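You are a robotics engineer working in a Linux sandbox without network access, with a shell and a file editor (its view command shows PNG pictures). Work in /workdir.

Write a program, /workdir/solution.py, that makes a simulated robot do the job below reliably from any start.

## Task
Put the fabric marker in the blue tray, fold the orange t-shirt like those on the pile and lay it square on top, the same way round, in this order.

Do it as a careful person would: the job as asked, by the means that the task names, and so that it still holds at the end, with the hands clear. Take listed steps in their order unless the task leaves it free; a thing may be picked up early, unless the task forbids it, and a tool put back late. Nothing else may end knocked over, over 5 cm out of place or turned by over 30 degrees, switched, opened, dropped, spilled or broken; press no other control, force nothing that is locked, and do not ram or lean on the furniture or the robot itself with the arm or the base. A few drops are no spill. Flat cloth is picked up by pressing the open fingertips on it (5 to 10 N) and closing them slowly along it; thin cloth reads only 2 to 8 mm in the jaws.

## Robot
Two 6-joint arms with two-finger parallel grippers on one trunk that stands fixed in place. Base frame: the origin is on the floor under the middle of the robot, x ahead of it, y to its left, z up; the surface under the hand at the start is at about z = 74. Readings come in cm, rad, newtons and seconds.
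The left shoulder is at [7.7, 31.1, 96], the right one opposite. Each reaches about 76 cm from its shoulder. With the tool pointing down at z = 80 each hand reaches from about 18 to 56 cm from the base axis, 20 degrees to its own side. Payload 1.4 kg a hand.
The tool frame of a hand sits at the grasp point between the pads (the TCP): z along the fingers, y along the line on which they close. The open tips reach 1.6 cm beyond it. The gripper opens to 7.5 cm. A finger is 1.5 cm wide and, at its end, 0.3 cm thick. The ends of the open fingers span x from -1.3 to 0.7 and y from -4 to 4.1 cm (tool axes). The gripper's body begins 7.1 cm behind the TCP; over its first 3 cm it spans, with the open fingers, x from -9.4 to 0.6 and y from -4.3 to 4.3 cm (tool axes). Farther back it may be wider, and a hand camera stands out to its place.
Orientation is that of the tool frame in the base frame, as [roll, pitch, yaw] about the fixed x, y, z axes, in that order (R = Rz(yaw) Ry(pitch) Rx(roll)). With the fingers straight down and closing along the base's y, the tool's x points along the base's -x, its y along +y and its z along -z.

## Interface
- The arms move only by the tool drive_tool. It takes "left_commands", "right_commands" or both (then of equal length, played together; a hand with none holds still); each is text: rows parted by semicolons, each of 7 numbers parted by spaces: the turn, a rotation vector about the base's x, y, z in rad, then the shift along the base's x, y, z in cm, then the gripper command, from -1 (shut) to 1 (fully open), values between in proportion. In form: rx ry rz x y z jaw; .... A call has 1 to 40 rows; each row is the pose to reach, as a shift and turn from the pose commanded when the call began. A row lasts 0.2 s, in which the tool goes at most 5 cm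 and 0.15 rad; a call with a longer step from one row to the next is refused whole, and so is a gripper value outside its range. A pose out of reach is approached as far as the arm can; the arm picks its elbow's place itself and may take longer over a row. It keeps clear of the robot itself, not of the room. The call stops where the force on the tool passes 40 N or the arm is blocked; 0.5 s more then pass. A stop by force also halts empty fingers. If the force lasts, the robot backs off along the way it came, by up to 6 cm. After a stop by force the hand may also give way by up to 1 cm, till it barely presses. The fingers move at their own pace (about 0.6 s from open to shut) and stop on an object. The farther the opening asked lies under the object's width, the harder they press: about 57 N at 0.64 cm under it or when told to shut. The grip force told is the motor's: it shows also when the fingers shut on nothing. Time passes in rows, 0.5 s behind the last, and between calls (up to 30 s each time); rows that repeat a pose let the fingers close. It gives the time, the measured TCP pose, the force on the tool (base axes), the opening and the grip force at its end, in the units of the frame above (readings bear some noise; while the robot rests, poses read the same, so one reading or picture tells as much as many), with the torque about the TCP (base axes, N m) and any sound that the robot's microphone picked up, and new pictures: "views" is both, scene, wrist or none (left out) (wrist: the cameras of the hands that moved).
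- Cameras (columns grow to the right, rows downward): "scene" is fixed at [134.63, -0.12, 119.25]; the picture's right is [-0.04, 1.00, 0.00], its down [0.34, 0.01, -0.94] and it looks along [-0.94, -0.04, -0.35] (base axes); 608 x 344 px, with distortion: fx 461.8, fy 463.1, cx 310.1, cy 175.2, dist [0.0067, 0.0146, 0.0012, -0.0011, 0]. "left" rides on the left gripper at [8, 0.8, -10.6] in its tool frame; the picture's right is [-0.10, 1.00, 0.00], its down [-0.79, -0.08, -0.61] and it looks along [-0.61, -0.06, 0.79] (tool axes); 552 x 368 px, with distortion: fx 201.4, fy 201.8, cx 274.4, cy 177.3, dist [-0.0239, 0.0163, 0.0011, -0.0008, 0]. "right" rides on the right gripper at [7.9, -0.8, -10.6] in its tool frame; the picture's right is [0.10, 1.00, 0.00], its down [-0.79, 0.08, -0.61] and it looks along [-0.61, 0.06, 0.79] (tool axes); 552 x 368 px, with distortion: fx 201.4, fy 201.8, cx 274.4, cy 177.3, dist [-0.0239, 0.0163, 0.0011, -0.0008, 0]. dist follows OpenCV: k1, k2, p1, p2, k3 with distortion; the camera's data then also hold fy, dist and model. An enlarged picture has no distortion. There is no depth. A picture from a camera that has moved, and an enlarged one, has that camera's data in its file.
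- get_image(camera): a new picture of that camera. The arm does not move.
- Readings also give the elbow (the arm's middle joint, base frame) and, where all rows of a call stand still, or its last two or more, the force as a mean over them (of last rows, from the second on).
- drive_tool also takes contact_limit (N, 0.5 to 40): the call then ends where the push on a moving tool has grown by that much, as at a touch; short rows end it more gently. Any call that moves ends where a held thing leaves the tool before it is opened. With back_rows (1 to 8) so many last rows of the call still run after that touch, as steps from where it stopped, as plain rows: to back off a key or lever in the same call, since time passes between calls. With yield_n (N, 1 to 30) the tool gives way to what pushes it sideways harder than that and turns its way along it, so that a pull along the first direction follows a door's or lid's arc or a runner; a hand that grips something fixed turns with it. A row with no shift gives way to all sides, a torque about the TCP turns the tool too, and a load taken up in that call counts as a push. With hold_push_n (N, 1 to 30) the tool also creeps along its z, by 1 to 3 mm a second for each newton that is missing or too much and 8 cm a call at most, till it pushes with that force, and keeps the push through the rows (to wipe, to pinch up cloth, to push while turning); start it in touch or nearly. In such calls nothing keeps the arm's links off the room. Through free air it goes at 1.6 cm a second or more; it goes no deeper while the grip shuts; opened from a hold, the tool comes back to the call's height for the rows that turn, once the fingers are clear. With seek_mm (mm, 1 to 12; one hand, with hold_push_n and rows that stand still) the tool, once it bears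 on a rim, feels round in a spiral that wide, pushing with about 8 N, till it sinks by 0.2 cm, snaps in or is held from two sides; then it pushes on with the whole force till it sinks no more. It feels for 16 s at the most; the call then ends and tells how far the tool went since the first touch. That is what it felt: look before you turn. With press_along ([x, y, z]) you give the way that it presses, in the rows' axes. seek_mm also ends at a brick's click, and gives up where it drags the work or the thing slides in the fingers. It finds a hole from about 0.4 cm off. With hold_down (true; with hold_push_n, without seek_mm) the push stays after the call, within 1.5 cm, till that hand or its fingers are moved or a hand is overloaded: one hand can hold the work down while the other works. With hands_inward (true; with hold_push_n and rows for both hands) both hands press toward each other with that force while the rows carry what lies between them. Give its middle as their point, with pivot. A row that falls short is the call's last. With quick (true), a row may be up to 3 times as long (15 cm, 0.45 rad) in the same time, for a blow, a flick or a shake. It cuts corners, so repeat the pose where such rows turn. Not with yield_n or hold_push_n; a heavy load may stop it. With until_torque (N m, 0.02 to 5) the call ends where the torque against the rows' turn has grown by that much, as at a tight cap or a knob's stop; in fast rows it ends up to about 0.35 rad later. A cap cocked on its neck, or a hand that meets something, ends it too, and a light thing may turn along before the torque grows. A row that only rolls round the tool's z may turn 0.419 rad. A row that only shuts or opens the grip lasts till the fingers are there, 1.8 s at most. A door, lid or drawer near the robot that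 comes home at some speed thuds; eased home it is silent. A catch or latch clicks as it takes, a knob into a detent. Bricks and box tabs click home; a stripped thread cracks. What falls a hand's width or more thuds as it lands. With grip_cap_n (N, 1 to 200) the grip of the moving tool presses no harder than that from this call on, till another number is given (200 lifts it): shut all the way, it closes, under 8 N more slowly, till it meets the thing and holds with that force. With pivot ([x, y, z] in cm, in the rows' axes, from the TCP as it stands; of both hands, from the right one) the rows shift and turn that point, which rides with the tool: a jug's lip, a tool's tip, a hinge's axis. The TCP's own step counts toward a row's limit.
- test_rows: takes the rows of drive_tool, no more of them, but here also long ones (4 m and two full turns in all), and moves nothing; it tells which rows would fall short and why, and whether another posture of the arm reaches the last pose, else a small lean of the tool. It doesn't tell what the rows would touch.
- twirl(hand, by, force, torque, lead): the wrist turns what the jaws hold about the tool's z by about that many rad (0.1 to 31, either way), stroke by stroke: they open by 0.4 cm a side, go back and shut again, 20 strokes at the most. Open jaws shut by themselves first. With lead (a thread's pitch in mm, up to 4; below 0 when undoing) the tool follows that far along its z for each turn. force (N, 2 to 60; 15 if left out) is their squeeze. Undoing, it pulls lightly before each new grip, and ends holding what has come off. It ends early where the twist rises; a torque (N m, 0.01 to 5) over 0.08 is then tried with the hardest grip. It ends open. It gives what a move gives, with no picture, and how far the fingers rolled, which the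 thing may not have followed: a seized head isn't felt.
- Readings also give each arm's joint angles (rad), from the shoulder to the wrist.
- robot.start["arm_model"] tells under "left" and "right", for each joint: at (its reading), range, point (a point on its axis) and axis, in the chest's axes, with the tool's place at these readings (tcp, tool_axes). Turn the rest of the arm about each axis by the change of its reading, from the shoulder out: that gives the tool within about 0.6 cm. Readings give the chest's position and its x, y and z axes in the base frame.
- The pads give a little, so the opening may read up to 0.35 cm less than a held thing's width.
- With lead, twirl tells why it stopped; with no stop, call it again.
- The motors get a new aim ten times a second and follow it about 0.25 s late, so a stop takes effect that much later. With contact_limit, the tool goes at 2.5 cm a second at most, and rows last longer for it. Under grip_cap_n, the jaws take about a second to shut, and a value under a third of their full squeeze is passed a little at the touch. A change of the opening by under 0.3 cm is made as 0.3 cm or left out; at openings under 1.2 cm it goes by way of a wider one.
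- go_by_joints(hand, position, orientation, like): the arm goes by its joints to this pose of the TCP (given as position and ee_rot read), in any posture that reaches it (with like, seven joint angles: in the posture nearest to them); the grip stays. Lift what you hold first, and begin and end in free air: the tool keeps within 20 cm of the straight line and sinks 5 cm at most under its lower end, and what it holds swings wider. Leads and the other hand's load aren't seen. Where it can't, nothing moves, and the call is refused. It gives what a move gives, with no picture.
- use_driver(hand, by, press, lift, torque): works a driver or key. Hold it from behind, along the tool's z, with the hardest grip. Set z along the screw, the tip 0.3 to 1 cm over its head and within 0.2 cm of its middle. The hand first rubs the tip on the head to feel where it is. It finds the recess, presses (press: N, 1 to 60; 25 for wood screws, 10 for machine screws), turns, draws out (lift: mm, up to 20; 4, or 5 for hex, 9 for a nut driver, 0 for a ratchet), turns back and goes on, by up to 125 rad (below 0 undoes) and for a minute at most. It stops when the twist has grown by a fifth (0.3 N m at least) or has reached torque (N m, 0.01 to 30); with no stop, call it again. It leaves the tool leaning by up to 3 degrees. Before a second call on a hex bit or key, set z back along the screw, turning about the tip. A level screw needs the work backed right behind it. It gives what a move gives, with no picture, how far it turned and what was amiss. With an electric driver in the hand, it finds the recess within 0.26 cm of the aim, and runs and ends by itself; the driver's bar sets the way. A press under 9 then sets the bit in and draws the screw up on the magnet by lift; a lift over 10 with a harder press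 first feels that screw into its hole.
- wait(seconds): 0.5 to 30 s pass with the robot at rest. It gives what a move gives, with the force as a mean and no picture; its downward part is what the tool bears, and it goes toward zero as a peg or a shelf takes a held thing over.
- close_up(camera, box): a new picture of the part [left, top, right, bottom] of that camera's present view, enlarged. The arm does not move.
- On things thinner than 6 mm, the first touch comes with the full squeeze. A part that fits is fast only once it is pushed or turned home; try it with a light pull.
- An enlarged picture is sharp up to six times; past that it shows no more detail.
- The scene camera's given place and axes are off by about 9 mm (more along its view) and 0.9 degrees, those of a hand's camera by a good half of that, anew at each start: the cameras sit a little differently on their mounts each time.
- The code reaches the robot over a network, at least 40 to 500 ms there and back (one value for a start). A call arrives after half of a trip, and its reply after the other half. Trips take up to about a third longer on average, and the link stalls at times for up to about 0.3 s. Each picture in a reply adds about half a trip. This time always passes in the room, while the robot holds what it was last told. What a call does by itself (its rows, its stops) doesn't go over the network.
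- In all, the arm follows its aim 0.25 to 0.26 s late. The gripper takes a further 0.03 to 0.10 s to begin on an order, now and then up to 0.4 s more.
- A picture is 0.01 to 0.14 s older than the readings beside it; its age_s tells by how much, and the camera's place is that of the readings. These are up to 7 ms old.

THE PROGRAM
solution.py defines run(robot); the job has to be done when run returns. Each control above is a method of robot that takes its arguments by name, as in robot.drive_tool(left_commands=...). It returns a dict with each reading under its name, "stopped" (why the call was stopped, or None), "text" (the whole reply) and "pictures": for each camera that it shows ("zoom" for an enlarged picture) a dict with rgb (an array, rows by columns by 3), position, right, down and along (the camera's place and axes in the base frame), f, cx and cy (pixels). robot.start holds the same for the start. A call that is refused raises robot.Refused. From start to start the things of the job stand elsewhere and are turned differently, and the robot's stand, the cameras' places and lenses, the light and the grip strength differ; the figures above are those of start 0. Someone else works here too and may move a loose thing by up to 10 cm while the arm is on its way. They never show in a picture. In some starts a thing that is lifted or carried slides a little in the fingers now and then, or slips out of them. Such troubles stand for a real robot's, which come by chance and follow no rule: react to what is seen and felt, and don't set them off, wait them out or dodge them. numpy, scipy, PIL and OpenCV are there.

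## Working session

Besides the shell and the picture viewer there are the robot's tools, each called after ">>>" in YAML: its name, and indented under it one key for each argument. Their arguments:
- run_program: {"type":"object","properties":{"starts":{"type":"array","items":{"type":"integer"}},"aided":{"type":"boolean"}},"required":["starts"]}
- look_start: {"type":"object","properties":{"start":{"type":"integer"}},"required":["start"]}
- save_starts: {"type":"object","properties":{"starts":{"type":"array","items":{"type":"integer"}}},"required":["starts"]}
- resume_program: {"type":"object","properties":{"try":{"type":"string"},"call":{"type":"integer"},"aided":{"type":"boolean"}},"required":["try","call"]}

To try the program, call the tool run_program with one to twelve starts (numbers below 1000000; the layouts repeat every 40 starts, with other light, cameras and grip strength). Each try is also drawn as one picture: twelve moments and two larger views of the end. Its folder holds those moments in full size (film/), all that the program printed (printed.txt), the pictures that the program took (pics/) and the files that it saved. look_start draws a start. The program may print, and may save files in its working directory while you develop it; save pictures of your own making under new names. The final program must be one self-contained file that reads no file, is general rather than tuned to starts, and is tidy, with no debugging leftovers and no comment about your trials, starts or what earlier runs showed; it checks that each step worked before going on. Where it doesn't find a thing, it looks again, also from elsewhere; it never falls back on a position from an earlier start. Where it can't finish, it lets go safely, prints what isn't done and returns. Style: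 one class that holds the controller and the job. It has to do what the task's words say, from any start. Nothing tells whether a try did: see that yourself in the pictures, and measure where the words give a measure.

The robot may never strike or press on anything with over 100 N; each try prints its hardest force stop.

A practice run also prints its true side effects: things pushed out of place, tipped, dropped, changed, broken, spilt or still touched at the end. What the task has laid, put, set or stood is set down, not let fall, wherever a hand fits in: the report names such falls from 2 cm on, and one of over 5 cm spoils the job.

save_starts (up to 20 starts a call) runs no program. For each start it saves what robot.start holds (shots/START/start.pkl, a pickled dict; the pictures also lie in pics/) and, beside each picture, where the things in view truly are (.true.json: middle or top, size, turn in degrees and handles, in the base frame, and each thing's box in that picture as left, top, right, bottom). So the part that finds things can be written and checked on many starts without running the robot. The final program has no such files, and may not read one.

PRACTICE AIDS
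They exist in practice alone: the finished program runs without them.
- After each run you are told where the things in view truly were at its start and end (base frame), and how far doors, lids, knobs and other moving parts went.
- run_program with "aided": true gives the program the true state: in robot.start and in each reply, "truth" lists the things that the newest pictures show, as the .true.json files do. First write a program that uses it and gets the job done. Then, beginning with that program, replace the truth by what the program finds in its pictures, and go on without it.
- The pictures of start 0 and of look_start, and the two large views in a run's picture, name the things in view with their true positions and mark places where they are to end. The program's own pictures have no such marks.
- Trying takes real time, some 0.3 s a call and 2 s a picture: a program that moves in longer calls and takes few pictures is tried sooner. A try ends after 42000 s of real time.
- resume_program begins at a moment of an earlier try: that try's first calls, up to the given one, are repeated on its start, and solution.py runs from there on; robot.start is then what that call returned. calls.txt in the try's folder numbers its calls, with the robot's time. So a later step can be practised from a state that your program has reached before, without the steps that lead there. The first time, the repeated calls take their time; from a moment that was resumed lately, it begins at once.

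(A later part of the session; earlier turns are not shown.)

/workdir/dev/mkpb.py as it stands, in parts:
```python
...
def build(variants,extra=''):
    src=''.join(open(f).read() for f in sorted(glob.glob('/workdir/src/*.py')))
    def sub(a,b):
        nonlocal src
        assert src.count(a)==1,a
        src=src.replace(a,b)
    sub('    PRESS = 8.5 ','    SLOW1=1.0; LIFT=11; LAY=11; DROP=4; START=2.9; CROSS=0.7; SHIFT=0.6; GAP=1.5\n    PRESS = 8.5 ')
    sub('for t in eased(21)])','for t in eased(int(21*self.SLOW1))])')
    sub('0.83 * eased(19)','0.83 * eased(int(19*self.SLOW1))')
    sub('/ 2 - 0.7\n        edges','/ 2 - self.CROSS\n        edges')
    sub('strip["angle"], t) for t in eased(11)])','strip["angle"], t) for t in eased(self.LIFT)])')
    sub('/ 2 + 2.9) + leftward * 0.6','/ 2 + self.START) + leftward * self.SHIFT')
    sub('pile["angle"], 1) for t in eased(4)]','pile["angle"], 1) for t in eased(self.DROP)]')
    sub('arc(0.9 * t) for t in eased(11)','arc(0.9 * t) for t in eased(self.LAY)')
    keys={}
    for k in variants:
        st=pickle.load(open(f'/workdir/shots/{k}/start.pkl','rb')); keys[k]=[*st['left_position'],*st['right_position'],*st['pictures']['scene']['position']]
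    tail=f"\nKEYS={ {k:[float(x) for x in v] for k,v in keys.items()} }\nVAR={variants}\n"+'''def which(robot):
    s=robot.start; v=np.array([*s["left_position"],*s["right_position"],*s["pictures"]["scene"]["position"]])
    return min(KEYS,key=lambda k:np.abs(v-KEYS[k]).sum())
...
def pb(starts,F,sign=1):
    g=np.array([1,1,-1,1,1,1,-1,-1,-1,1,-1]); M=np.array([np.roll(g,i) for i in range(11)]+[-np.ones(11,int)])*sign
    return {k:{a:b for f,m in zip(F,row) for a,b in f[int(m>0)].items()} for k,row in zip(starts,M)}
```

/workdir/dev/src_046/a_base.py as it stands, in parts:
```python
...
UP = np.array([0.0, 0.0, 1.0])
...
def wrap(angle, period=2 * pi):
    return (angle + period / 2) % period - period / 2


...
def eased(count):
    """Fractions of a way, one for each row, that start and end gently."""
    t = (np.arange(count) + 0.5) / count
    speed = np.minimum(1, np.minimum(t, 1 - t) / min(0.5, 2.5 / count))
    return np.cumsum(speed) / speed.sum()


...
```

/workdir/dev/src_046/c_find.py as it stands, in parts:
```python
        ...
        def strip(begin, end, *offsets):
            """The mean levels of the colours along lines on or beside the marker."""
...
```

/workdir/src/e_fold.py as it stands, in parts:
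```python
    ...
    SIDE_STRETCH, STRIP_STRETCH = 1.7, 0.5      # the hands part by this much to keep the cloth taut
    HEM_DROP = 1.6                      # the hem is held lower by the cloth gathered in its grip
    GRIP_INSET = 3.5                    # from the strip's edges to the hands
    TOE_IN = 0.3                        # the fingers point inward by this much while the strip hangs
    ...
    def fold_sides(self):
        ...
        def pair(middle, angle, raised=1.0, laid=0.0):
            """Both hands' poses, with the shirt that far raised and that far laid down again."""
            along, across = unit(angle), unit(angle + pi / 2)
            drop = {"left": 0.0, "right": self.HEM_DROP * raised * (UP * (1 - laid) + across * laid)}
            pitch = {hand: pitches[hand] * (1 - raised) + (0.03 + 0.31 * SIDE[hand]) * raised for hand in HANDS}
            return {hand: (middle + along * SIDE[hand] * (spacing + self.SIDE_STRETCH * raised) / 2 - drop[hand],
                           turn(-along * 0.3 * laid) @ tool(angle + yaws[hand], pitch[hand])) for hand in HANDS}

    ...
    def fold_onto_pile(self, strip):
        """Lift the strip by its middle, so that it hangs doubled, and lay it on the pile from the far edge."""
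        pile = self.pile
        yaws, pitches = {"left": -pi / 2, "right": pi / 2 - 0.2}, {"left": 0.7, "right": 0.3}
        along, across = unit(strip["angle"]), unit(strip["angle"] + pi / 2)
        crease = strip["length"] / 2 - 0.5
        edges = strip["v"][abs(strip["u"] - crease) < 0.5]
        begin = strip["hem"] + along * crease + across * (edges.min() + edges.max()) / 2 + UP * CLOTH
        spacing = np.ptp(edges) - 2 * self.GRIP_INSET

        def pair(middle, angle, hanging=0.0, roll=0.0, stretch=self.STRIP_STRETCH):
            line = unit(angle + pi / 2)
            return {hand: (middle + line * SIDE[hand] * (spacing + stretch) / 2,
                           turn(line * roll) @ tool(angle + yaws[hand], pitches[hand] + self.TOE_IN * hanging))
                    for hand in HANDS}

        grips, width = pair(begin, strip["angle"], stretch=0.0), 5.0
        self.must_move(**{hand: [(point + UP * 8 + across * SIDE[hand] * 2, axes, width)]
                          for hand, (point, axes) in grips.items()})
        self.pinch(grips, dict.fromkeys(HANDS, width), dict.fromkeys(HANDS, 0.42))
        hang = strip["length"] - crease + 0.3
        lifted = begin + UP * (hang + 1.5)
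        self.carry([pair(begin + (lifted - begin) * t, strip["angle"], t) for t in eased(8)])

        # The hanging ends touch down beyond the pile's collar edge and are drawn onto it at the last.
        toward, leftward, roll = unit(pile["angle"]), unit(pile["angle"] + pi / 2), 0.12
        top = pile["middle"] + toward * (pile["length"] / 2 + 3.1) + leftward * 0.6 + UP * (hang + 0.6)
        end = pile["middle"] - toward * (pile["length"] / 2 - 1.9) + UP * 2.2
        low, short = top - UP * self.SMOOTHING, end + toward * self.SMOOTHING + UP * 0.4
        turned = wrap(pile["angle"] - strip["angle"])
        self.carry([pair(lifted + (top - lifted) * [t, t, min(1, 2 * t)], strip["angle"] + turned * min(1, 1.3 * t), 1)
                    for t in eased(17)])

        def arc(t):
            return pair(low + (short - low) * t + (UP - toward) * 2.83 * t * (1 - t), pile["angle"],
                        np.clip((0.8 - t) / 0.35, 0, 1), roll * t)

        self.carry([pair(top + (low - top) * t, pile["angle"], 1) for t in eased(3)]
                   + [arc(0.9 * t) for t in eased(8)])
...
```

```bash
cd /workdir; python3 - <<'EOF'
f='/workdir/src/e_fold.py'
s=open(f).read()
def sub(a,b):
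    global s
    assert s.count(a)==1,a
    s=s.replace(a,b)
sub('''    HEM_DROP = 1.6                      # the hem is held lower by the cloth gathered in its grip
''','''    HEM_DROP, HEM_SHORT = 1.6, 1.6      # the hem is held lower and laid shorter, for the cloth gathered in its grip
    SKEW = 0.0                          # turn of the cross fold, which keeps the hem's flared corner under the top
''')
sub('''"right": self.HEM_DROP * raised * (UP * (1 - laid) + across * laid)}''','''"right": raised * (UP * self.HEM_DROP * (1 - laid) + across * self.HEM_SHORT * laid)}''')
sub('''        spacing = np.ptp(edges) - 2 * self.GRIP_INSET
''','''        spacing, facing = np.ptp(edges) - 2 * self.GRIP_INSET, strip["angle"] - self.SKEW
''')
sub('pair(begin, strip["angle"], stretch=0.0)','pair(begin, facing, stretch=0.0)')
sub('* t, strip["angle"], t) for','* t, facing, t) for')
sub('wrap(pile["angle"] - strip["angle"])','wrap(pile["angle"] - facing)')
sub('strip["angle"] + turned * min(1, 1.3 * t), 1)','facing + turned * min(1, 1.3 * t), 1)')
open(f,'w').write(s)
f='/workdir/dev/mkpb.py'
s=open(f).read()
a=s.index("    sub('    PRESS"); b=s.index("    keys={}")
s=s[:a]+'''    sub('    PRESS = 8.5 ','    LIFT=8; LAY=8; DROP=3; START=3.1; CROSS=0.5; SHIFT=0.6; GAPE=5.0\\n    PRESS = 8.5 ')
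    sub('/ 2 - 0.5\\n        edges','/ 2 - self.CROSS\\n        edges')
    sub('facing, t) for t in eased(8)])','facing, t) for t in eased(self.LIFT)])')
    sub('/ 2 + 3.1) + leftward * 0.6','/ 2 + self.START) + leftward * self.SHIFT')
    sub('pile["angle"], 1) for t in eased(3)]','pile["angle"], 1) for t in eased(self.DROP)]')
    sub('arc(0.9 * t) for t in eased(8)','arc(0.9 * t) for t in eased(self.LAY)')
    sub('stretch=0.0), 5.0','stretch=0.0), self.GAPE')
'''+s[b:]
open(f,'w').write(s)
EOF
cd dev; python3 - <<'EOF'
from mkpb import *
starts=[122,123,124,127,134,135,137,145,146,151,155,157]
F=[({'SKEW':0.025},{'SKEW':0.055}),({'HEM_SHORT':1.6},{'HEM_SHORT':2.5}),({'BEND':1.55},{'BEND':1.35})]
V=pb(starts,F); build(V)
for k,v in V.items(): print(k,v)
EOF
```

```text
122 {'SKEW': 0.055, 'HEM_SHORT': 2.5, 'BEND': 1.55}
123 {'SKEW': 0.025, 'HEM_SHORT': 2.5, 'BEND': 1.35}
124 {'SKEW': 0.055, 'HEM_SHORT': 1.6, 'BEND': 1.35}
127 {'SKEW': 0.025, 'HEM_SHORT': 2.5, 'BEND': 1.55}
134 {'SKEW': 0.025, 'HEM_SHORT': 1.6, 'BEND': 1.35}
135 {'SKEW': 0.025, 'HEM_SHORT': 1.6, 'BEND': 1.55}
137 {'SKEW': 0.055, 'HEM_SHORT': 1.6, 'BEND': 1.55}
145 {'SKEW': 0.055, 'HEM_SHORT': 2.5, 'BEND': 1.55}
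146 {'SKEW': 0.055, 'HEM_SHORT': 2.5, 'BEND': 1.35}
151 {'SKEW': 0.025, 'HEM_SHORT': 2.5, 'BEND': 1.35}
155 {'SKEW': 0.055, 'HEM_SHORT': 1.6, 'BEND': 1.35}
157 {'SKEW': 0.025, 'HEM_SHORT': 1.6, 'BEND': 1.55}
```

>>> run_program:
  starts: [122,123,124,127,134,135,137,145,146,151,155,157]
  aided: true

```text
start 122: the program ran to its end; ended at 248 s after 91 calls; force stops 0; side effects: none; picture: runs/049_start122/film.png
truly, at the start (base frame, cm): fabric marker middle [55.5, 35.6, 74.8], turned -27.0 degrees; blue tray top [64.5, -37.2, 74.4], turned -93.0 degrees; orange t-shirt middle [42.8, 1.0, 74.2], its own corners (two of the hem, then the upper outer ends) [[18.5, 16.0, 74.2], [20.9, -17.2, 74.2], [56.0, -23.3, 74.3], [52.5, 27.0, 74.3]], the middle of its top edge [63.1, 2.5, 74.2], 100% lying open; folded orange t-shirt middle [31.5, -37.2, 79.2], turned -84.0 degrees; folded orange t-shirt middle [31.6, -36.7, 77.1], turned -83.0 degrees; folded orange t-shirt middle [32.3, -37.3, 75.0], turned -85.0 degrees
truly, at the end (base frame, cm): fabric marker middle [63.6, -37.0, 75.2], turned -92.0 degrees; blue tray top [64.1, -37.1, 74.4], turned -93.0 degrees; orange t-shirt middle [30.6, -37.1, 82.0], its own corners (two of the hem, then the upper outer ends) [[37.2, -34.4, 80.4], [37.7, -36.3, 81.5], [35.4, -34.2, 82.8], [35.6, -42.0, 81.3]], the middle of its top edge [41.0, -35.6, 80.4], 23% lying open; folded orange t-shirt middle [31.5, -37.2, 79.2], turned -84.0 degrees; folded orange t-shirt middle [31.6, -36.7, 77.1], turned -83.0 degrees; folded orange t-shirt middle [32.3, -37.3, 75.0], turned -85.0 degrees
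Done: the marker is in the tray and the t-shirt lies folded on the pile.

start 123: the program ran to its end; ended at 212 s after 93 calls; force stops 0; side effects: none; picture: runs/049_start123/film.png
truly, at the start (base frame, cm): fabric marker middle [37.6, 32.4, 74.8], turned 11.0 degrees; blue tray top [60.4, -40.7, 74.4], turned -66.0 degrees; orange t-shirt middle [42.8, 1.0, 74.2], its own corners (two of the hem, then the upper outer ends) [[18.5, 16.0, 74.2], [20.9, -17.2, 74.2], [56.0, -23.3, 74.3], [52.5, 27.0, 74.3]], the middle of its top edge [63.1, 2.5, 74.2], 100% lying open; folded orange t-shirt middle [30.8, -32.2, 79.2], turned -92.0 degrees; folded orange t-shirt middle [30.7, -32.3, 77.1], turned -91.0 degrees; folded orange t-shirt middle [31.2, -33.1, 75.0], turned -93.0 degrees; blue tray middle [60.4, -40.7, 75.5], turned -66.0 degrees
truly, at the end (base frame, cm): fabric marker middle [60.0, -41.4, 75.2], turned -63.0 degrees; blue tray top [60.4, -40.7, 74.4], turned -66.0 degrees; orange t-shirt middle [30.7, -32.7, 81.5], its own corners (two of the hem, then the upper outer ends) [[40.7, -29.2, 81.2], [39.5, -37.8, 81.2], [38.6, -36.6, 81.9], [35.8, -35.4, 82.0]], the middle of its top edge [41.8, -30.6, 80.7], 30% lying open; folded orange t-shirt middle [30.8, -32.2, 79.2], turned -92.0 degrees; folded orange t-shirt middle [30.6, -32.3, 77.1], turned -91.0 degrees; folded orange t-shirt middle [31.2, -33.1, 75.0], turned -93.0 degrees
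Done: the marker is in the tray and the t-shirt lies folded on the pile.

start 124: the program ran to its end; ended at 210 s after 86 calls; force stops 0; side effects: none; picture: runs/049_start124/film.png
truly, at the start (base frame, cm): fabric marker middle [40.2, 27.3, 74.8], turned -10.0 degrees; blue tray top [61.3, -39.5, 74.4], turned -55.0 degrees; orange t-shirt middle [42.8, 1.0, 74.2], its own corners (two of the hem, then the upper outer ends) [[18.5, 16.0, 74.2], [20.9, -17.2, 74.2], [56.0, -23.3, 74.3], [52.5, 27.0, 74.3]], the middle of its top edge [63.1, 2.5, 74.2], 100% lying open; folded orange t-shirt middle [29.1, -36.6, 79.2], turned -90.0 degrees; folded orange t-shirt middle [29.2, -36.5, 77.1], turned -89.0 degrees; folded orange t-shirt middle [29.6, -37.3, 75.0], turned -91.0 degrees
truly, at the end (base frame, cm): fabric marker middle [60.6, -39.9, 75.2], turned -55.0 degrees; blue tray top [61.1, -39.6, 74.4], turned -55.0 degrees; orange t-shirt middle [28.9, -37.9, 81.7], its own corners (two of the hem, then the upper outer ends) [[37.5, -35.8, 81.7], [37.2, -41.7, 81.0], [35.0, -39.0, 81.3], [33.3, -44.5, 82.5]], the middle of its top edge [40.2, -38.0, 80.3], 26% lying open; folded orange t-shirt middle [29.1, -36.6, 79.2], turned -90.0 degrees; folded orange t-shirt middle [29.2, -36.5, 77.1], turned -89.0 degrees; folded orange t-shirt middle [29.6, -37.3, 75.0], turned -91.0 degrees
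Done: the marker is in the tray and the t-shirt lies folded on the pile.

start 127: the program ran to its end; ended at 246 s after 86 calls; force stops 0; side effects: none; picture: runs/049_start127/film.png
truly, at the start (base frame, cm): fabric marker middle [61.0, 31.8, 74.8], turned -33.0 degrees; blue tray top [53.6, -39.7, 74.4], turned -76.0 degrees; orange t-shirt middle [42.8, 1.0, 74.2], its own corners (two of the hem, then the upper outer ends) [[18.5, 16.0, 74.2], [20.9, -17.2, 74.2], [56.0, -23.3, 74.3], [52.5, 27.0, 74.3]], the middle of its top edge [63.1, 2.5, 74.2], 100% lying open; folded orange t-shirt middle [30.1, -36.8, 79.2], turned -92.0 degrees; folded orange t-shirt middle [30.0, -36.9, 77.1], turned -91.0 degrees; folded orange t-shirt middle [30.5, -37.7, 75.0], turned -94.0 degrees; blue tray middle [53.6, -39.7, 75.5], turned -76.0 degrees
truly, at the end (base frame, cm): fabric marker middle [53.0, -40.0, 75.2], turned -75.0 degrees; blue tray top [53.5, -39.7, 74.4], turned -76.0 degrees; orange t-shirt middle [30.1, -36.7, 81.7], its own corners (two of the hem, then the upper outer ends) [[38.1, -35.4, 81.5], [40.5, -40.9, 81.0], [35.2, -33.0, 81.7], [34.5, -41.9, 81.7]], the middle of its top edge [41.4, -37.3, 80.5], 24% lying open; folded orange t-shirt middle [30.1, -36.8, 79.2], turned -92.0 degrees; folded orange t-shirt middle [30.0, -36.9, 77.1], turned -91.0 degrees; folded orange t-shirt middle [30.5, -37.7, 75.0], turned -94.0 degrees; blue tray middle [53.5, -39.7, 75.5], turned -76.0 degrees
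Done: the marker is in the tray and the t-shirt lies folded on the pile.

start 134: the program ran to its end; ended at 222 s after 90 calls; force stops 0; side effects: none; picture: runs/049_start134/film.png
truly, at the start (base frame, cm): fabric marker middle [44.3, 34.3, 74.8], turned -45.0 degrees; blue tray top [58.8, -36.7, 74.4], turned -67.0 degrees; orange t-shirt middle [42.8, 1.0, 74.2], its own corners (two of the hem, then the upper outer ends) [[18.5, 16.0, 74.2], [20.9, -17.2, 74.2], [56.0, -23.3, 74.3], [52.5, 27.0, 74.3]], the middle of its top edge [63.1, 2.5, 74.2], 100% lying open; folded orange t-shirt middle [31.6, -37.1, 79.2], turned -87.0 degrees; folded orange t-shirt middle [31.7, -36.8, 77.1], turned -86.0 degrees; folded orange t-shirt middle [32.3, -37.5, 75.0], turned -88.0 degrees; blue tray middle [58.8, -36.7, 75.5], turned -67.0 degrees
truly, at the end (base frame, cm): fabric marker middle [58.2, -36.5, 75.2], turned -66.0 degrees; orange t-shirt middle [31.1, -38.0, 81.7], its own corners (two of the hem, then the upper outer ends) [[40.7, -34.2, 80.9], [41.4, -43.9, 80.9], [36.2, -39.6, 81.0], [35.4, -43.3, 81.5]], the middle of its top edge [42.1, -36.4, 80.4], 26% lying open; folded orange t-shirt middle [31.5, -37.1, 79.2], turned -87.0 degrees; folded orange t-shirt middle [31.6, -36.8, 77.1], turned -86.0 degrees; folded orange t-shirt middle [32.3, -37.5, 75.0], turned -88.0 degrees; blue tray middle [58.8, -36.7, 75.5], turned -67.0 degrees
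Done: the marker is in the tray and the t-shirt lies folded on the pile.

start 135: the program ran to its end; ended at 233 s after 92 calls; force stops 0; side effects: none; picture: runs/049_start135/film.png
truly, at the start (base frame, cm): fabric marker middle [40.8, 28.8, 74.8], turned 2.0 degrees; blue tray top [59.4, -40.0, 74.4], turned -115.0 degrees; orange t-shirt middle [42.8, 1.0, 74.2], its own corners (two of the hem, then the upper outer ends) [[18.5, 16.0, 74.2], [20.9, -17.2, 74.2], [56.0, -23.3, 74.3], [52.5, 27.0, 74.3]], the middle of its top edge [63.1, 2.5, 74.2], 100% lying open; folded orange t-shirt middle [31.3, -31.3, 79.2], turned -85.0 degrees; folded orange t-shirt middle [31.4, -30.9, 77.1], turned -84.0 degrees; folded orange t-shirt middle [32.1, -31.6, 75.0], turned -86.0 degrees; blue tray middle [59.4, -40.0, 75.5], turned -115.0 degrees
truly, at the end (base frame, cm): fabric marker middle [58.6, -39.6, 75.2], turned 65.0 degrees; blue tray top [59.2, -39.9, 74.4], turned -115.0 degrees; orange t-shirt middle [30.8, -31.5, 81.6], its own corners (two of the hem, then the upper outer ends) [[39.7, -26.3, 80.5], [39.6, -34.1, 81.3], [35.9, -31.4, 80.7], [36.8, -36.1, 82.8]], the middle of its top edge [42.5, -30.5, 80.4], 29% lying open; folded orange t-shirt middle [31.3, -31.3, 79.2], turned -85.0 degrees; folded orange t-shirt middle [31.4, -30.9, 77.1], turned -84.0 degrees; folded orange t-shirt middle [32.1, -31.6, 75.0], turned -86.0 degrees; blue tray middle [59.2, -39.9, 75.5], turned -115.0 degrees
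Done: the marker is in the tray and the t-shirt lies folded on the pile.

start 137: the program ran to its end; ended at 225 s after 92 calls; force stops 0; side effects: none; picture: runs/049_start137/film.png
truly, at the start (base frame, cm): fabric marker middle [61.7, 32.9, 74.8], turned -3.0 degrees; blue tray top [52.6, -41.4, 74.4], turned -87.0 degrees; orange t-shirt middle [42.8, 1.0, 74.2], its own corners (two of the hem, then the upper outer ends) [[18.5, 16.0, 74.2], [20.9, -17.2, 74.2], [56.0, -23.3, 74.3], [52.5, 27.0, 74.3]], the middle of its top edge [63.1, 2.5, 74.2], 100% lying open; folded orange t-shirt middle [31.1, -37.2, 79.2], turned -88.0 degrees; folded orange t-shirt middle [31.2, -37.0, 77.1], turned -87.0 degrees; folded orange t-shirt middle [31.7, -37.8, 75.0], turned -89.0 degrees; blue tray middle [52.6, -41.4, 75.5], turned -87.0 degrees
truly, at the end (base frame, cm): fabric marker middle [51.8, -41.6, 75.2], turned -88.0 degrees; blue tray top [52.7, -41.4, 74.4], turned -87.0 degrees; orange t-shirt middle [30.3, -37.6, 81.9], its own corners (two of the hem, then the upper outer ends) [[37.4, -36.8, 81.8], [39.9, -38.8, 80.8], [34.2, -34.3, 81.7], [34.3, -40.0, 82.4]], the middle of its top edge [41.6, -37.9, 80.4], 23% lying open; folded orange t-shirt middle [31.1, -37.2, 79.2], turned -88.0 degrees; folded orange t-shirt middle [31.2, -37.0, 77.1], turned -87.0 degrees; folded orange t-shirt middle [31.7, -37.8, 75.0], turned -89.0 degrees; blue tray middle [52.7, -41.4, 75.5], turned -87.0 degrees
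Done: the marker is in the tray and the t-shirt lies folded on the pile.

start 145: the program ran to its end; ended at 211 s after 87 calls; force stops 0; side effects: none; picture: runs/049_start145/film.png
truly, at the start (base frame, cm): fabric marker middle [42.0, 38.2, 74.8], turned -32.0 degrees; blue tray top [55.4, -42.4, 74.4], turned -90.0 degrees; orange t-shirt middle [42.8, 1.0, 74.2], its own corners (two of the hem, then the upper outer ends) [[18.5, 16.0, 74.2], [20.9, -17.2, 74.2], [56.0, -23.3, 74.3], [52.5, 27.0, 74.3]], the middle of its top edge [63.1, 2.5, 74.2], 100% lying open; folded orange t-shirt middle [31.3, -37.8, 79.2], turned -91.0 degrees; folded orange t-shirt middle [31.2, -37.8, 77.1], turned -90.0 degrees; folded orange t-shirt middle [31.7, -38.6, 75.0], turned -93.0 degrees
truly, at the end (base frame, cm): fabric marker middle [55.0, -43.1, 75.2], turned -89.0 degrees; blue tray top [55.4, -42.4, 74.4], turned -90.0 degrees; orange t-shirt middle [31.4, -37.6, 81.8], its own corners (two of the hem, then the upper outer ends) [[40.4, -34.9, 80.4], [40.4, -42.8, 81.0], [37.7, -36.5, 81.4], [36.3, -41.1, 82.6]], the middle of its top edge [42.5, -35.3, 80.3], 26% lying open; folded orange t-shirt middle [31.3, -37.8, 79.2], turned -91.0 degrees; folded orange t-shirt middle [31.2, -37.8, 77.1], turned -90.0 degrees; folded orange t-shirt middle [31.7, -38.6, 75.0], turned -93.0 degrees; blue tray middle [55.4, -42.4, 75.5], turned -90.0 degrees
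Done: the marker is in the tray and the t-shirt lies folded on the pile.

start 146: the program ran to its end; ended at 207 s after 86 calls; force stops 0; side effects: none; picture: runs/049_start146/film.png
truly, at the start (base frame, cm): fabric marker middle [42.2, 35.8, 74.8], turned -49.0 degrees; blue tray top [57.0, -37.2, 74.4], turned -83.0 degrees; orange t-shirt middle [42.8, 1.0, 74.2], its own corners (two of the hem, then the upper outer ends) [[18.5, 16.0, 74.2], [20.9, -17.2, 74.2], [56.0, -23.3, 74.3], [52.5, 27.0, 74.3]], the middle of its top edge [63.1, 2.5, 74.2], 100% lying open; folded orange t-shirt middle [30.5, -37.5, 79.2], turned -90.0 degrees; folded orange t-shirt middle [30.6, -37.4, 77.1], turned -89.0 degrees; folded orange t-shirt middle [31.0, -38.1, 75.0], turned -91.0 degrees
truly, at the end (base frame, cm): fabric marker middle [56.3, -37.1, 75.2], turned -84.0 degrees; blue tray top [57.2, -37.2, 74.4], turned -83.0 degrees; orange t-shirt middle [30.2, -38.0, 81.7], its own corners (two of the hem, then the upper outer ends) [[39.3, -33.4, 80.6], [39.4, -47.0, 81.1], [34.0, -40.1, 81.0], [35.4, -40.9, 82.2]], the middle of its top edge [41.8, -37.5, 80.3], 28% lying open; folded orange t-shirt middle [30.5, -37.5, 79.2], turned -90.0 degrees; folded orange t-shirt middle [30.6, -37.4, 77.1], turned -89.0 degrees; folded orange t-shirt middle [31.0, -38.1, 75.0], turned -91.0 degrees; blue tray middle [57.2, -37.2, 75.5], turned -83.0 degrees
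Done: the marker is in the tray and the t-shirt lies folded on the pile.

start 151: the program ran to its end; ended at 252 s after 97 calls; force stops 0; side effects: none; picture: runs/049_start151/film.png
truly, at the start (base frame, cm): fabric marker middle [50.2, 36.1, 74.8], turned -39.0 degrees; blue tray top [61.2, -38.5, 74.4], turned -97.0 degrees; orange t-shirt middle [42.8, 1.0, 74.2], its own corners (two of the hem, then the upper outer ends) [[18.5, 16.0, 74.2], [20.9, -17.2, 74.2], [56.0, -23.3, 74.3], [52.5, 27.0, 74.3]], the middle of its top edge [63.1, 2.5, 74.2], 100% lying open; folded orange t-shirt middle [31.6, -37.3, 79.2], turned -90.0 degrees; folded orange t-shirt middle [31.7, -37.2, 77.1], turned -89.0 degrees; folded orange t-shirt middle [32.1, -38.0, 75.0], turned -91.0 degrees
truly, at the end (base frame, cm): fabric marker middle [60.4, -38.9, 75.2], turned -94.0 degrees; blue tray top [61.2, -38.5, 74.4], turned -97.0 degrees; orange t-shirt middle [31.1, -37.5, 81.8], its own corners (two of the hem, then the upper outer ends) [[37.8, -35.2, 81.0], [39.8, -40.7, 80.9], [35.7, -36.7, 80.7], [36.0, -42.5, 82.9]], the middle of its top edge [42.7, -37.4, 80.4], 27% lying open; folded orange t-shirt middle [31.6, -37.3, 79.2], turned -90.0 degrees; folded orange t-shirt middle [31.7, -37.2, 77.1], turned -89.0 degrees; folded orange t-shirt middle [32.1, -38.0, 75.0], turned -91.0 degrees
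Done: the marker is in the tray and the t-shirt lies folded on the pile.

start 155: the program ran to its end; ended at 208 s after 86 calls; force stops 0; side effects: none; picture: runs/049_start155/film.png
truly, at the start (base frame, cm): fabric marker middle [43.8, 38.9, 74.8], turned 0.0 degrees; blue tray top [65.0, -37.4, 74.4], turned -75.0 degrees; orange t-shirt middle [42.8, 1.0, 74.2], its own corners (two of the hem, then the upper outer ends) [[18.5, 16.0, 74.2], [20.9, -17.2, 74.2], [56.0, -23.3, 74.3], [52.5, 27.0, 74.3]], the middle of its top edge [63.1, 2.5, 74.2], 100% lying open; folded orange t-shirt middle [31.5, -36.0, 79.2], turned -90.0 degrees; folded orange t-shirt middle [31.7, -35.9, 77.1], turned -89.0 degrees; folded orange t-shirt middle [32.0, -36.7, 75.0], turned -91.0 degrees
truly, at the end (base frame, cm): fabric marker middle [63.9, -37.5, 75.2], turned -72.0 degrees; blue tray top [64.9, -37.5, 74.4], turned -75.0 degrees; orange t-shirt middle [29.4, -36.2, 81.6], its own corners (two of the hem, then the upper outer ends) [[38.4, -34.3, 81.0], [38.3, -42.9, 81.0], [34.8, -31.6, 81.6], [34.0, -41.4, 82.0]], the middle of its top edge [40.5, -35.3, 80.4], 27% lying open; folded orange t-shirt middle [31.5, -36.0, 79.2], turned -90.0 degrees; folded orange t-shirt middle [31.7, -35.9, 77.1], turned -89.0 degrees; folded orange t-shirt middle [32.0, -36.7, 75.0], turned -91.0 degrees
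Done: the marker is in the tray and the t-shirt lies folded on the pile.

start 157: the program ran to its end; ended at 218 s after 86 calls; force stops 0; side effects: none; picture: runs/049_start157/film.png
truly, at the start (base frame, cm): fabric marker middle [40.1, 41.7, 74.8], turned 13.0 degrees; blue tray top [64.2, -38.3, 74.4], turned -104.0 degrees; orange t-shirt middle [42.8, 1.0, 74.2], its own corners (two of the hem, then the upper outer ends) [[18.5, 16.0, 74.2], [20.9, -17.2, 74.2], [56.0, -23.3, 74.3], [52.5, 27.0, 74.3]], the middle of its top edge [63.1, 2.5, 74.2], 100% lying open; folded orange t-shirt middle [30.9, -36.0, 79.2], turned -80.0 degrees; folded orange t-shirt middle [30.9, -35.5, 77.1], turned -79.0 degrees; folded orange t-shirt middle [31.6, -35.9, 75.0], turned -82.0 degrees
truly, at the end (base frame, cm): fabric marker middle [63.7, -38.4, 75.2], turned 75.0 degrees; orange t-shirt middle [30.9, -36.3, 81.8], its own corners (two of the hem, then the upper outer ends) [[37.1, -33.3, 80.7], [40.2, -40.4, 80.4], [36.7, -33.3, 81.1], [37.9, -41.0, 83.4]], the middle of its top edge [41.9, -33.4, 80.4], 28% lying open; folded orange t-shirt middle [30.9, -36.0, 79.2], turned -80.0 degrees; folded orange t-shirt middle [30.9, -35.5, 77.1], turned -79.0 degrees; folded orange t-shirt middle [31.6, -35.9, 75.0], turned -82.0 degrees
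Done: the marker is in the tray and the t-shirt lies folded on the pile.
```

```bash
cd /workdir; cp dev/final_047.py solution.py; cd dev; export OMP_NUM_THREADS=1 OPENBLAS_NUM_THREADS=1; python3 pbtab.py 049; python3 skew.py 049; grep -h STOP ../runs/049*/out.txt | cut -c1-260
```

```text
             wh    wm    wc    sL    sR    u0    u1  farR  farL  farW  hemL  hemR   top |  SKEW HEM_S  BEND
049 122    17.2  16.5  15.9   1.2   1.4 -11.1  11.8   8.4   8.8  17.2   2.2  -0.2   4.2 | 0.055   2.5  1.55
049 123    17.5  18.7  20.2   3.5   0.2 -11.0  11.8  11.0  10.8  21.8   3.3   5.3   4.4 | 0.025   2.5  1.35
049 124    17.4  17.9  17.0   2.2   2.4 -10.7  12.3  10.6   8.5  19.1   0.8   5.1   3.8 | 0.055   1.6  1.35
049 127    18.0  16.3  15.9  -0.2   3.9 -11.1  13.4   8.4   9.2  17.6   1.7   3.7   3.8 | 0.025   2.5  1.55
049 134    20.7  17.0  15.9   2.5   8.3 -11.0  11.9  10.1   8.6  18.7   2.4   7.3   3.7 | 0.025   1.6  1.35
049 135    17.4  18.4  18.1   3.2   1.7 -10.8  12.5  10.0   9.9  19.9   4.2   3.5   4.1 | 0.025   1.6  1.55
049 137    16.6  16.3  15.6   1.1   1.3 -11.3  11.7   8.6   8.5  17.2   0.2   1.9   4.7 | 0.055   1.6  1.55
049 145    15.9  16.5  15.6   1.0   1.1 -10.8  12.6   9.0  10.4  19.4   3.1   4.8   4.4 | 0.055   2.5  1.55
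049 146    18.9  17.5  16.3   3.3   2.1 -10.8  12.1  11.2   9.1  20.3   4.1   9.5   4.2 | 0.055   2.5  1.35
049 151    17.9  17.9  16.8   1.3   2.5 -11.0  12.6   9.4   9.0  18.4   2.1   3.4   4.4 | 0.025   2.5  1.35
049 155    19.1  16.8  16.3   0.8   6.3 -11.8  11.0  10.2   9.0  19.2   1.7   6.9   3.8 | 0.055   1.6  1.35
049 157    18.2  17.7  16.6   3.1   2.4 -10.8  12.8  11.1   9.2  20.4   1.6   5.9   4.2 | 0.025   1.6  1.55
mean       17.9  17.3  16.7   1.9   2.8 -11.0  12.2   9.8   9.2  19.1   2.3   4.8   4.1
sd          1.2   0.8   1.2   1.1   2.2   0.3   0.6   1.0   0.7   1.3   1.2   2.5   0.3
SKEW       -0.8  -0.8  -1.2  -0.6  -0.7  -0.1  -0.6  -0.3  -0.4  -0.7  -0.6  -0.2  +0.1
HEM_SHORT  -0.7  -0.1  +0.2  -0.4  -1.9  +0.1  +0.4  -0.6  +0.6  +0.0  +0.9  -0.7  +0.2
BEND       -1.3  -0.7  -0.8  -0.7  -1.6  +0.1  +0.5  -1.2  +0.2  -1.0  -0.3  -3.0  +0.2
               py    pa    pw    w3   w21   w35    c3   c21   c35  sOff  sAng    hs   off  offu   ang    nR    nL    fR    fL    u0    u1   top  lowL
049 122   2 -37.4   6.7  17.9  17.0  16.5  16.1   0.3  -0.1   0.2  -0.2  -0.0   2.5   0.0   0.8   2.3  -8.2   8.2  -8.4   8.8 -11.1  11.8   4.5   0.0
049 123   3 -32.3   0.0  18.2  17.3  18.7  20.2   0.2  -0.0   0.0   0.5   5.7   0.8   1.0   1.5   5.7 -10.0   9.2 -11.0  10.8 -11.0  11.8   2.5   0.2
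049 124   4 -36.8   0.6  18.0  17.0  17.9  17.2   0.1  -0.1   0.1   0.8   2.3   2.2  -0.2   1.8  -4.6  -9.9   8.1 -10.6   8.5 -10.7  12.3   3.5   1.4
049 127   7 -37.1  -1.4  18.0  17.7  16.3  15.6   0.4  -0.1   0.3   0.2  -1.1   2.0   0.2   1.8  -0.0  -8.2   8.1  -8.4   9.2 -11.1  13.4   3.5   0.9
049 134  14 -36.9   3.9  18.0  20.0  17.0  16.1  -0.5   0.1  -0.0   0.8   1.1   2.2   0.2   1.0  -1.1  -9.4   8.2 -10.1   8.6 -11.0  11.9   3.8   1.3
049 135  15 -31.6   6.3  18.5  17.2  18.4  18.3   0.4  -0.2   0.1   1.0   1.1   1.5   0.2   1.5  -1.1  -9.5   8.6 -10.0   9.9 -10.8  12.5   3.2   1.6
049 137  17 -37.7   2.4  18.0  16.4  16.3  15.6   0.4  -0.1   0.2   0.5  -0.0   1.8  -0.5   1.0  -3.4  -8.0   8.1  -8.6   8.5 -11.3  11.7   3.8   1.8
049 145  25 -38.1  -0.9  18.2  15.7  16.5  16.3   0.2  -0.1   0.2   1.0   1.1   1.8   1.2   2.0   9.1  -8.9   8.4  -9.0  10.4 -10.8  12.6   4.8   1.1
049 146  26 -37.5   1.5  17.8  18.6  17.5  16.4   0.6  -0.0   0.1   0.8   1.1   1.8  -0.2   2.0  -0.0  -9.9   8.1 -11.2   9.1 -10.8  12.1   3.0   1.8
049 151  31 -37.6   1.1  17.8  17.9  17.9  16.8   0.3  -0.1   0.2   0.8   1.1   1.8   0.5   1.8  -1.1  -9.1   8.4  -9.4   9.0 -11.0  12.6   3.8   0.8
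049 155  35 -35.9   0.0  18.0  18.7  16.8  16.4  -0.2   0.0   0.2   0.2   1.1   2.0   0.8   0.5   3.4  -9.5   8.2 -10.2   9.0 -11.8  11.0   3.0  -0.1
049 157  37 -36.3  10.4  18.0  18.0  17.7  17.0   0.7  -0.1   0.2   0.8   1.1   2.0   0.5   1.5  -1.1  -9.7   8.7 -11.1   9.2 -10.8  12.8   3.2   1.0
049 mean    -36.3   2.6  18.0  17.6  17.3  16.8   0.2  -0.1   0.2   0.6   1.2   1.9   0.3   1.4   0.7  -9.2   8.4  -9.8   9.2 -11.0  12.2   3.5   1.0
sd            2.0   3.5   0.2   1.1   0.8   1.2   0.3   0.1   0.1   0.3   1.6   0.4   0.5   0.5   3.7   0.7   0.3   1.0   0.7   0.3   0.6   0.6   0.6
pinch:1166 t=107.9 real=434 | l [62.7 9.6 79.4] d[0. 0. 0.] a0 w3.24 Fz1 | r [23.1 7.4 77. ] d[0. 0. 0.] a0 w3.80 Fz1 STOP stopped in row 4 (left hand): the arm wa..stopped in row 4 (left hand): the arm was blocked; the commanded pose is now the measured one[]
fold_sides:1256 t=142.6 real=1795 | l [54.5 20.2 79.2] d[0. 0. 0.] a0 w0.32 Fz-0 | r [25.7 -7.3 78.1] d[0. 0. 0.] a0 w0.35 Fz0 STOP stopped in row 23 (left hand): the arm w..stopped in row 23 (left hand): the arm was blocked; the commanded pose is now the meas
```

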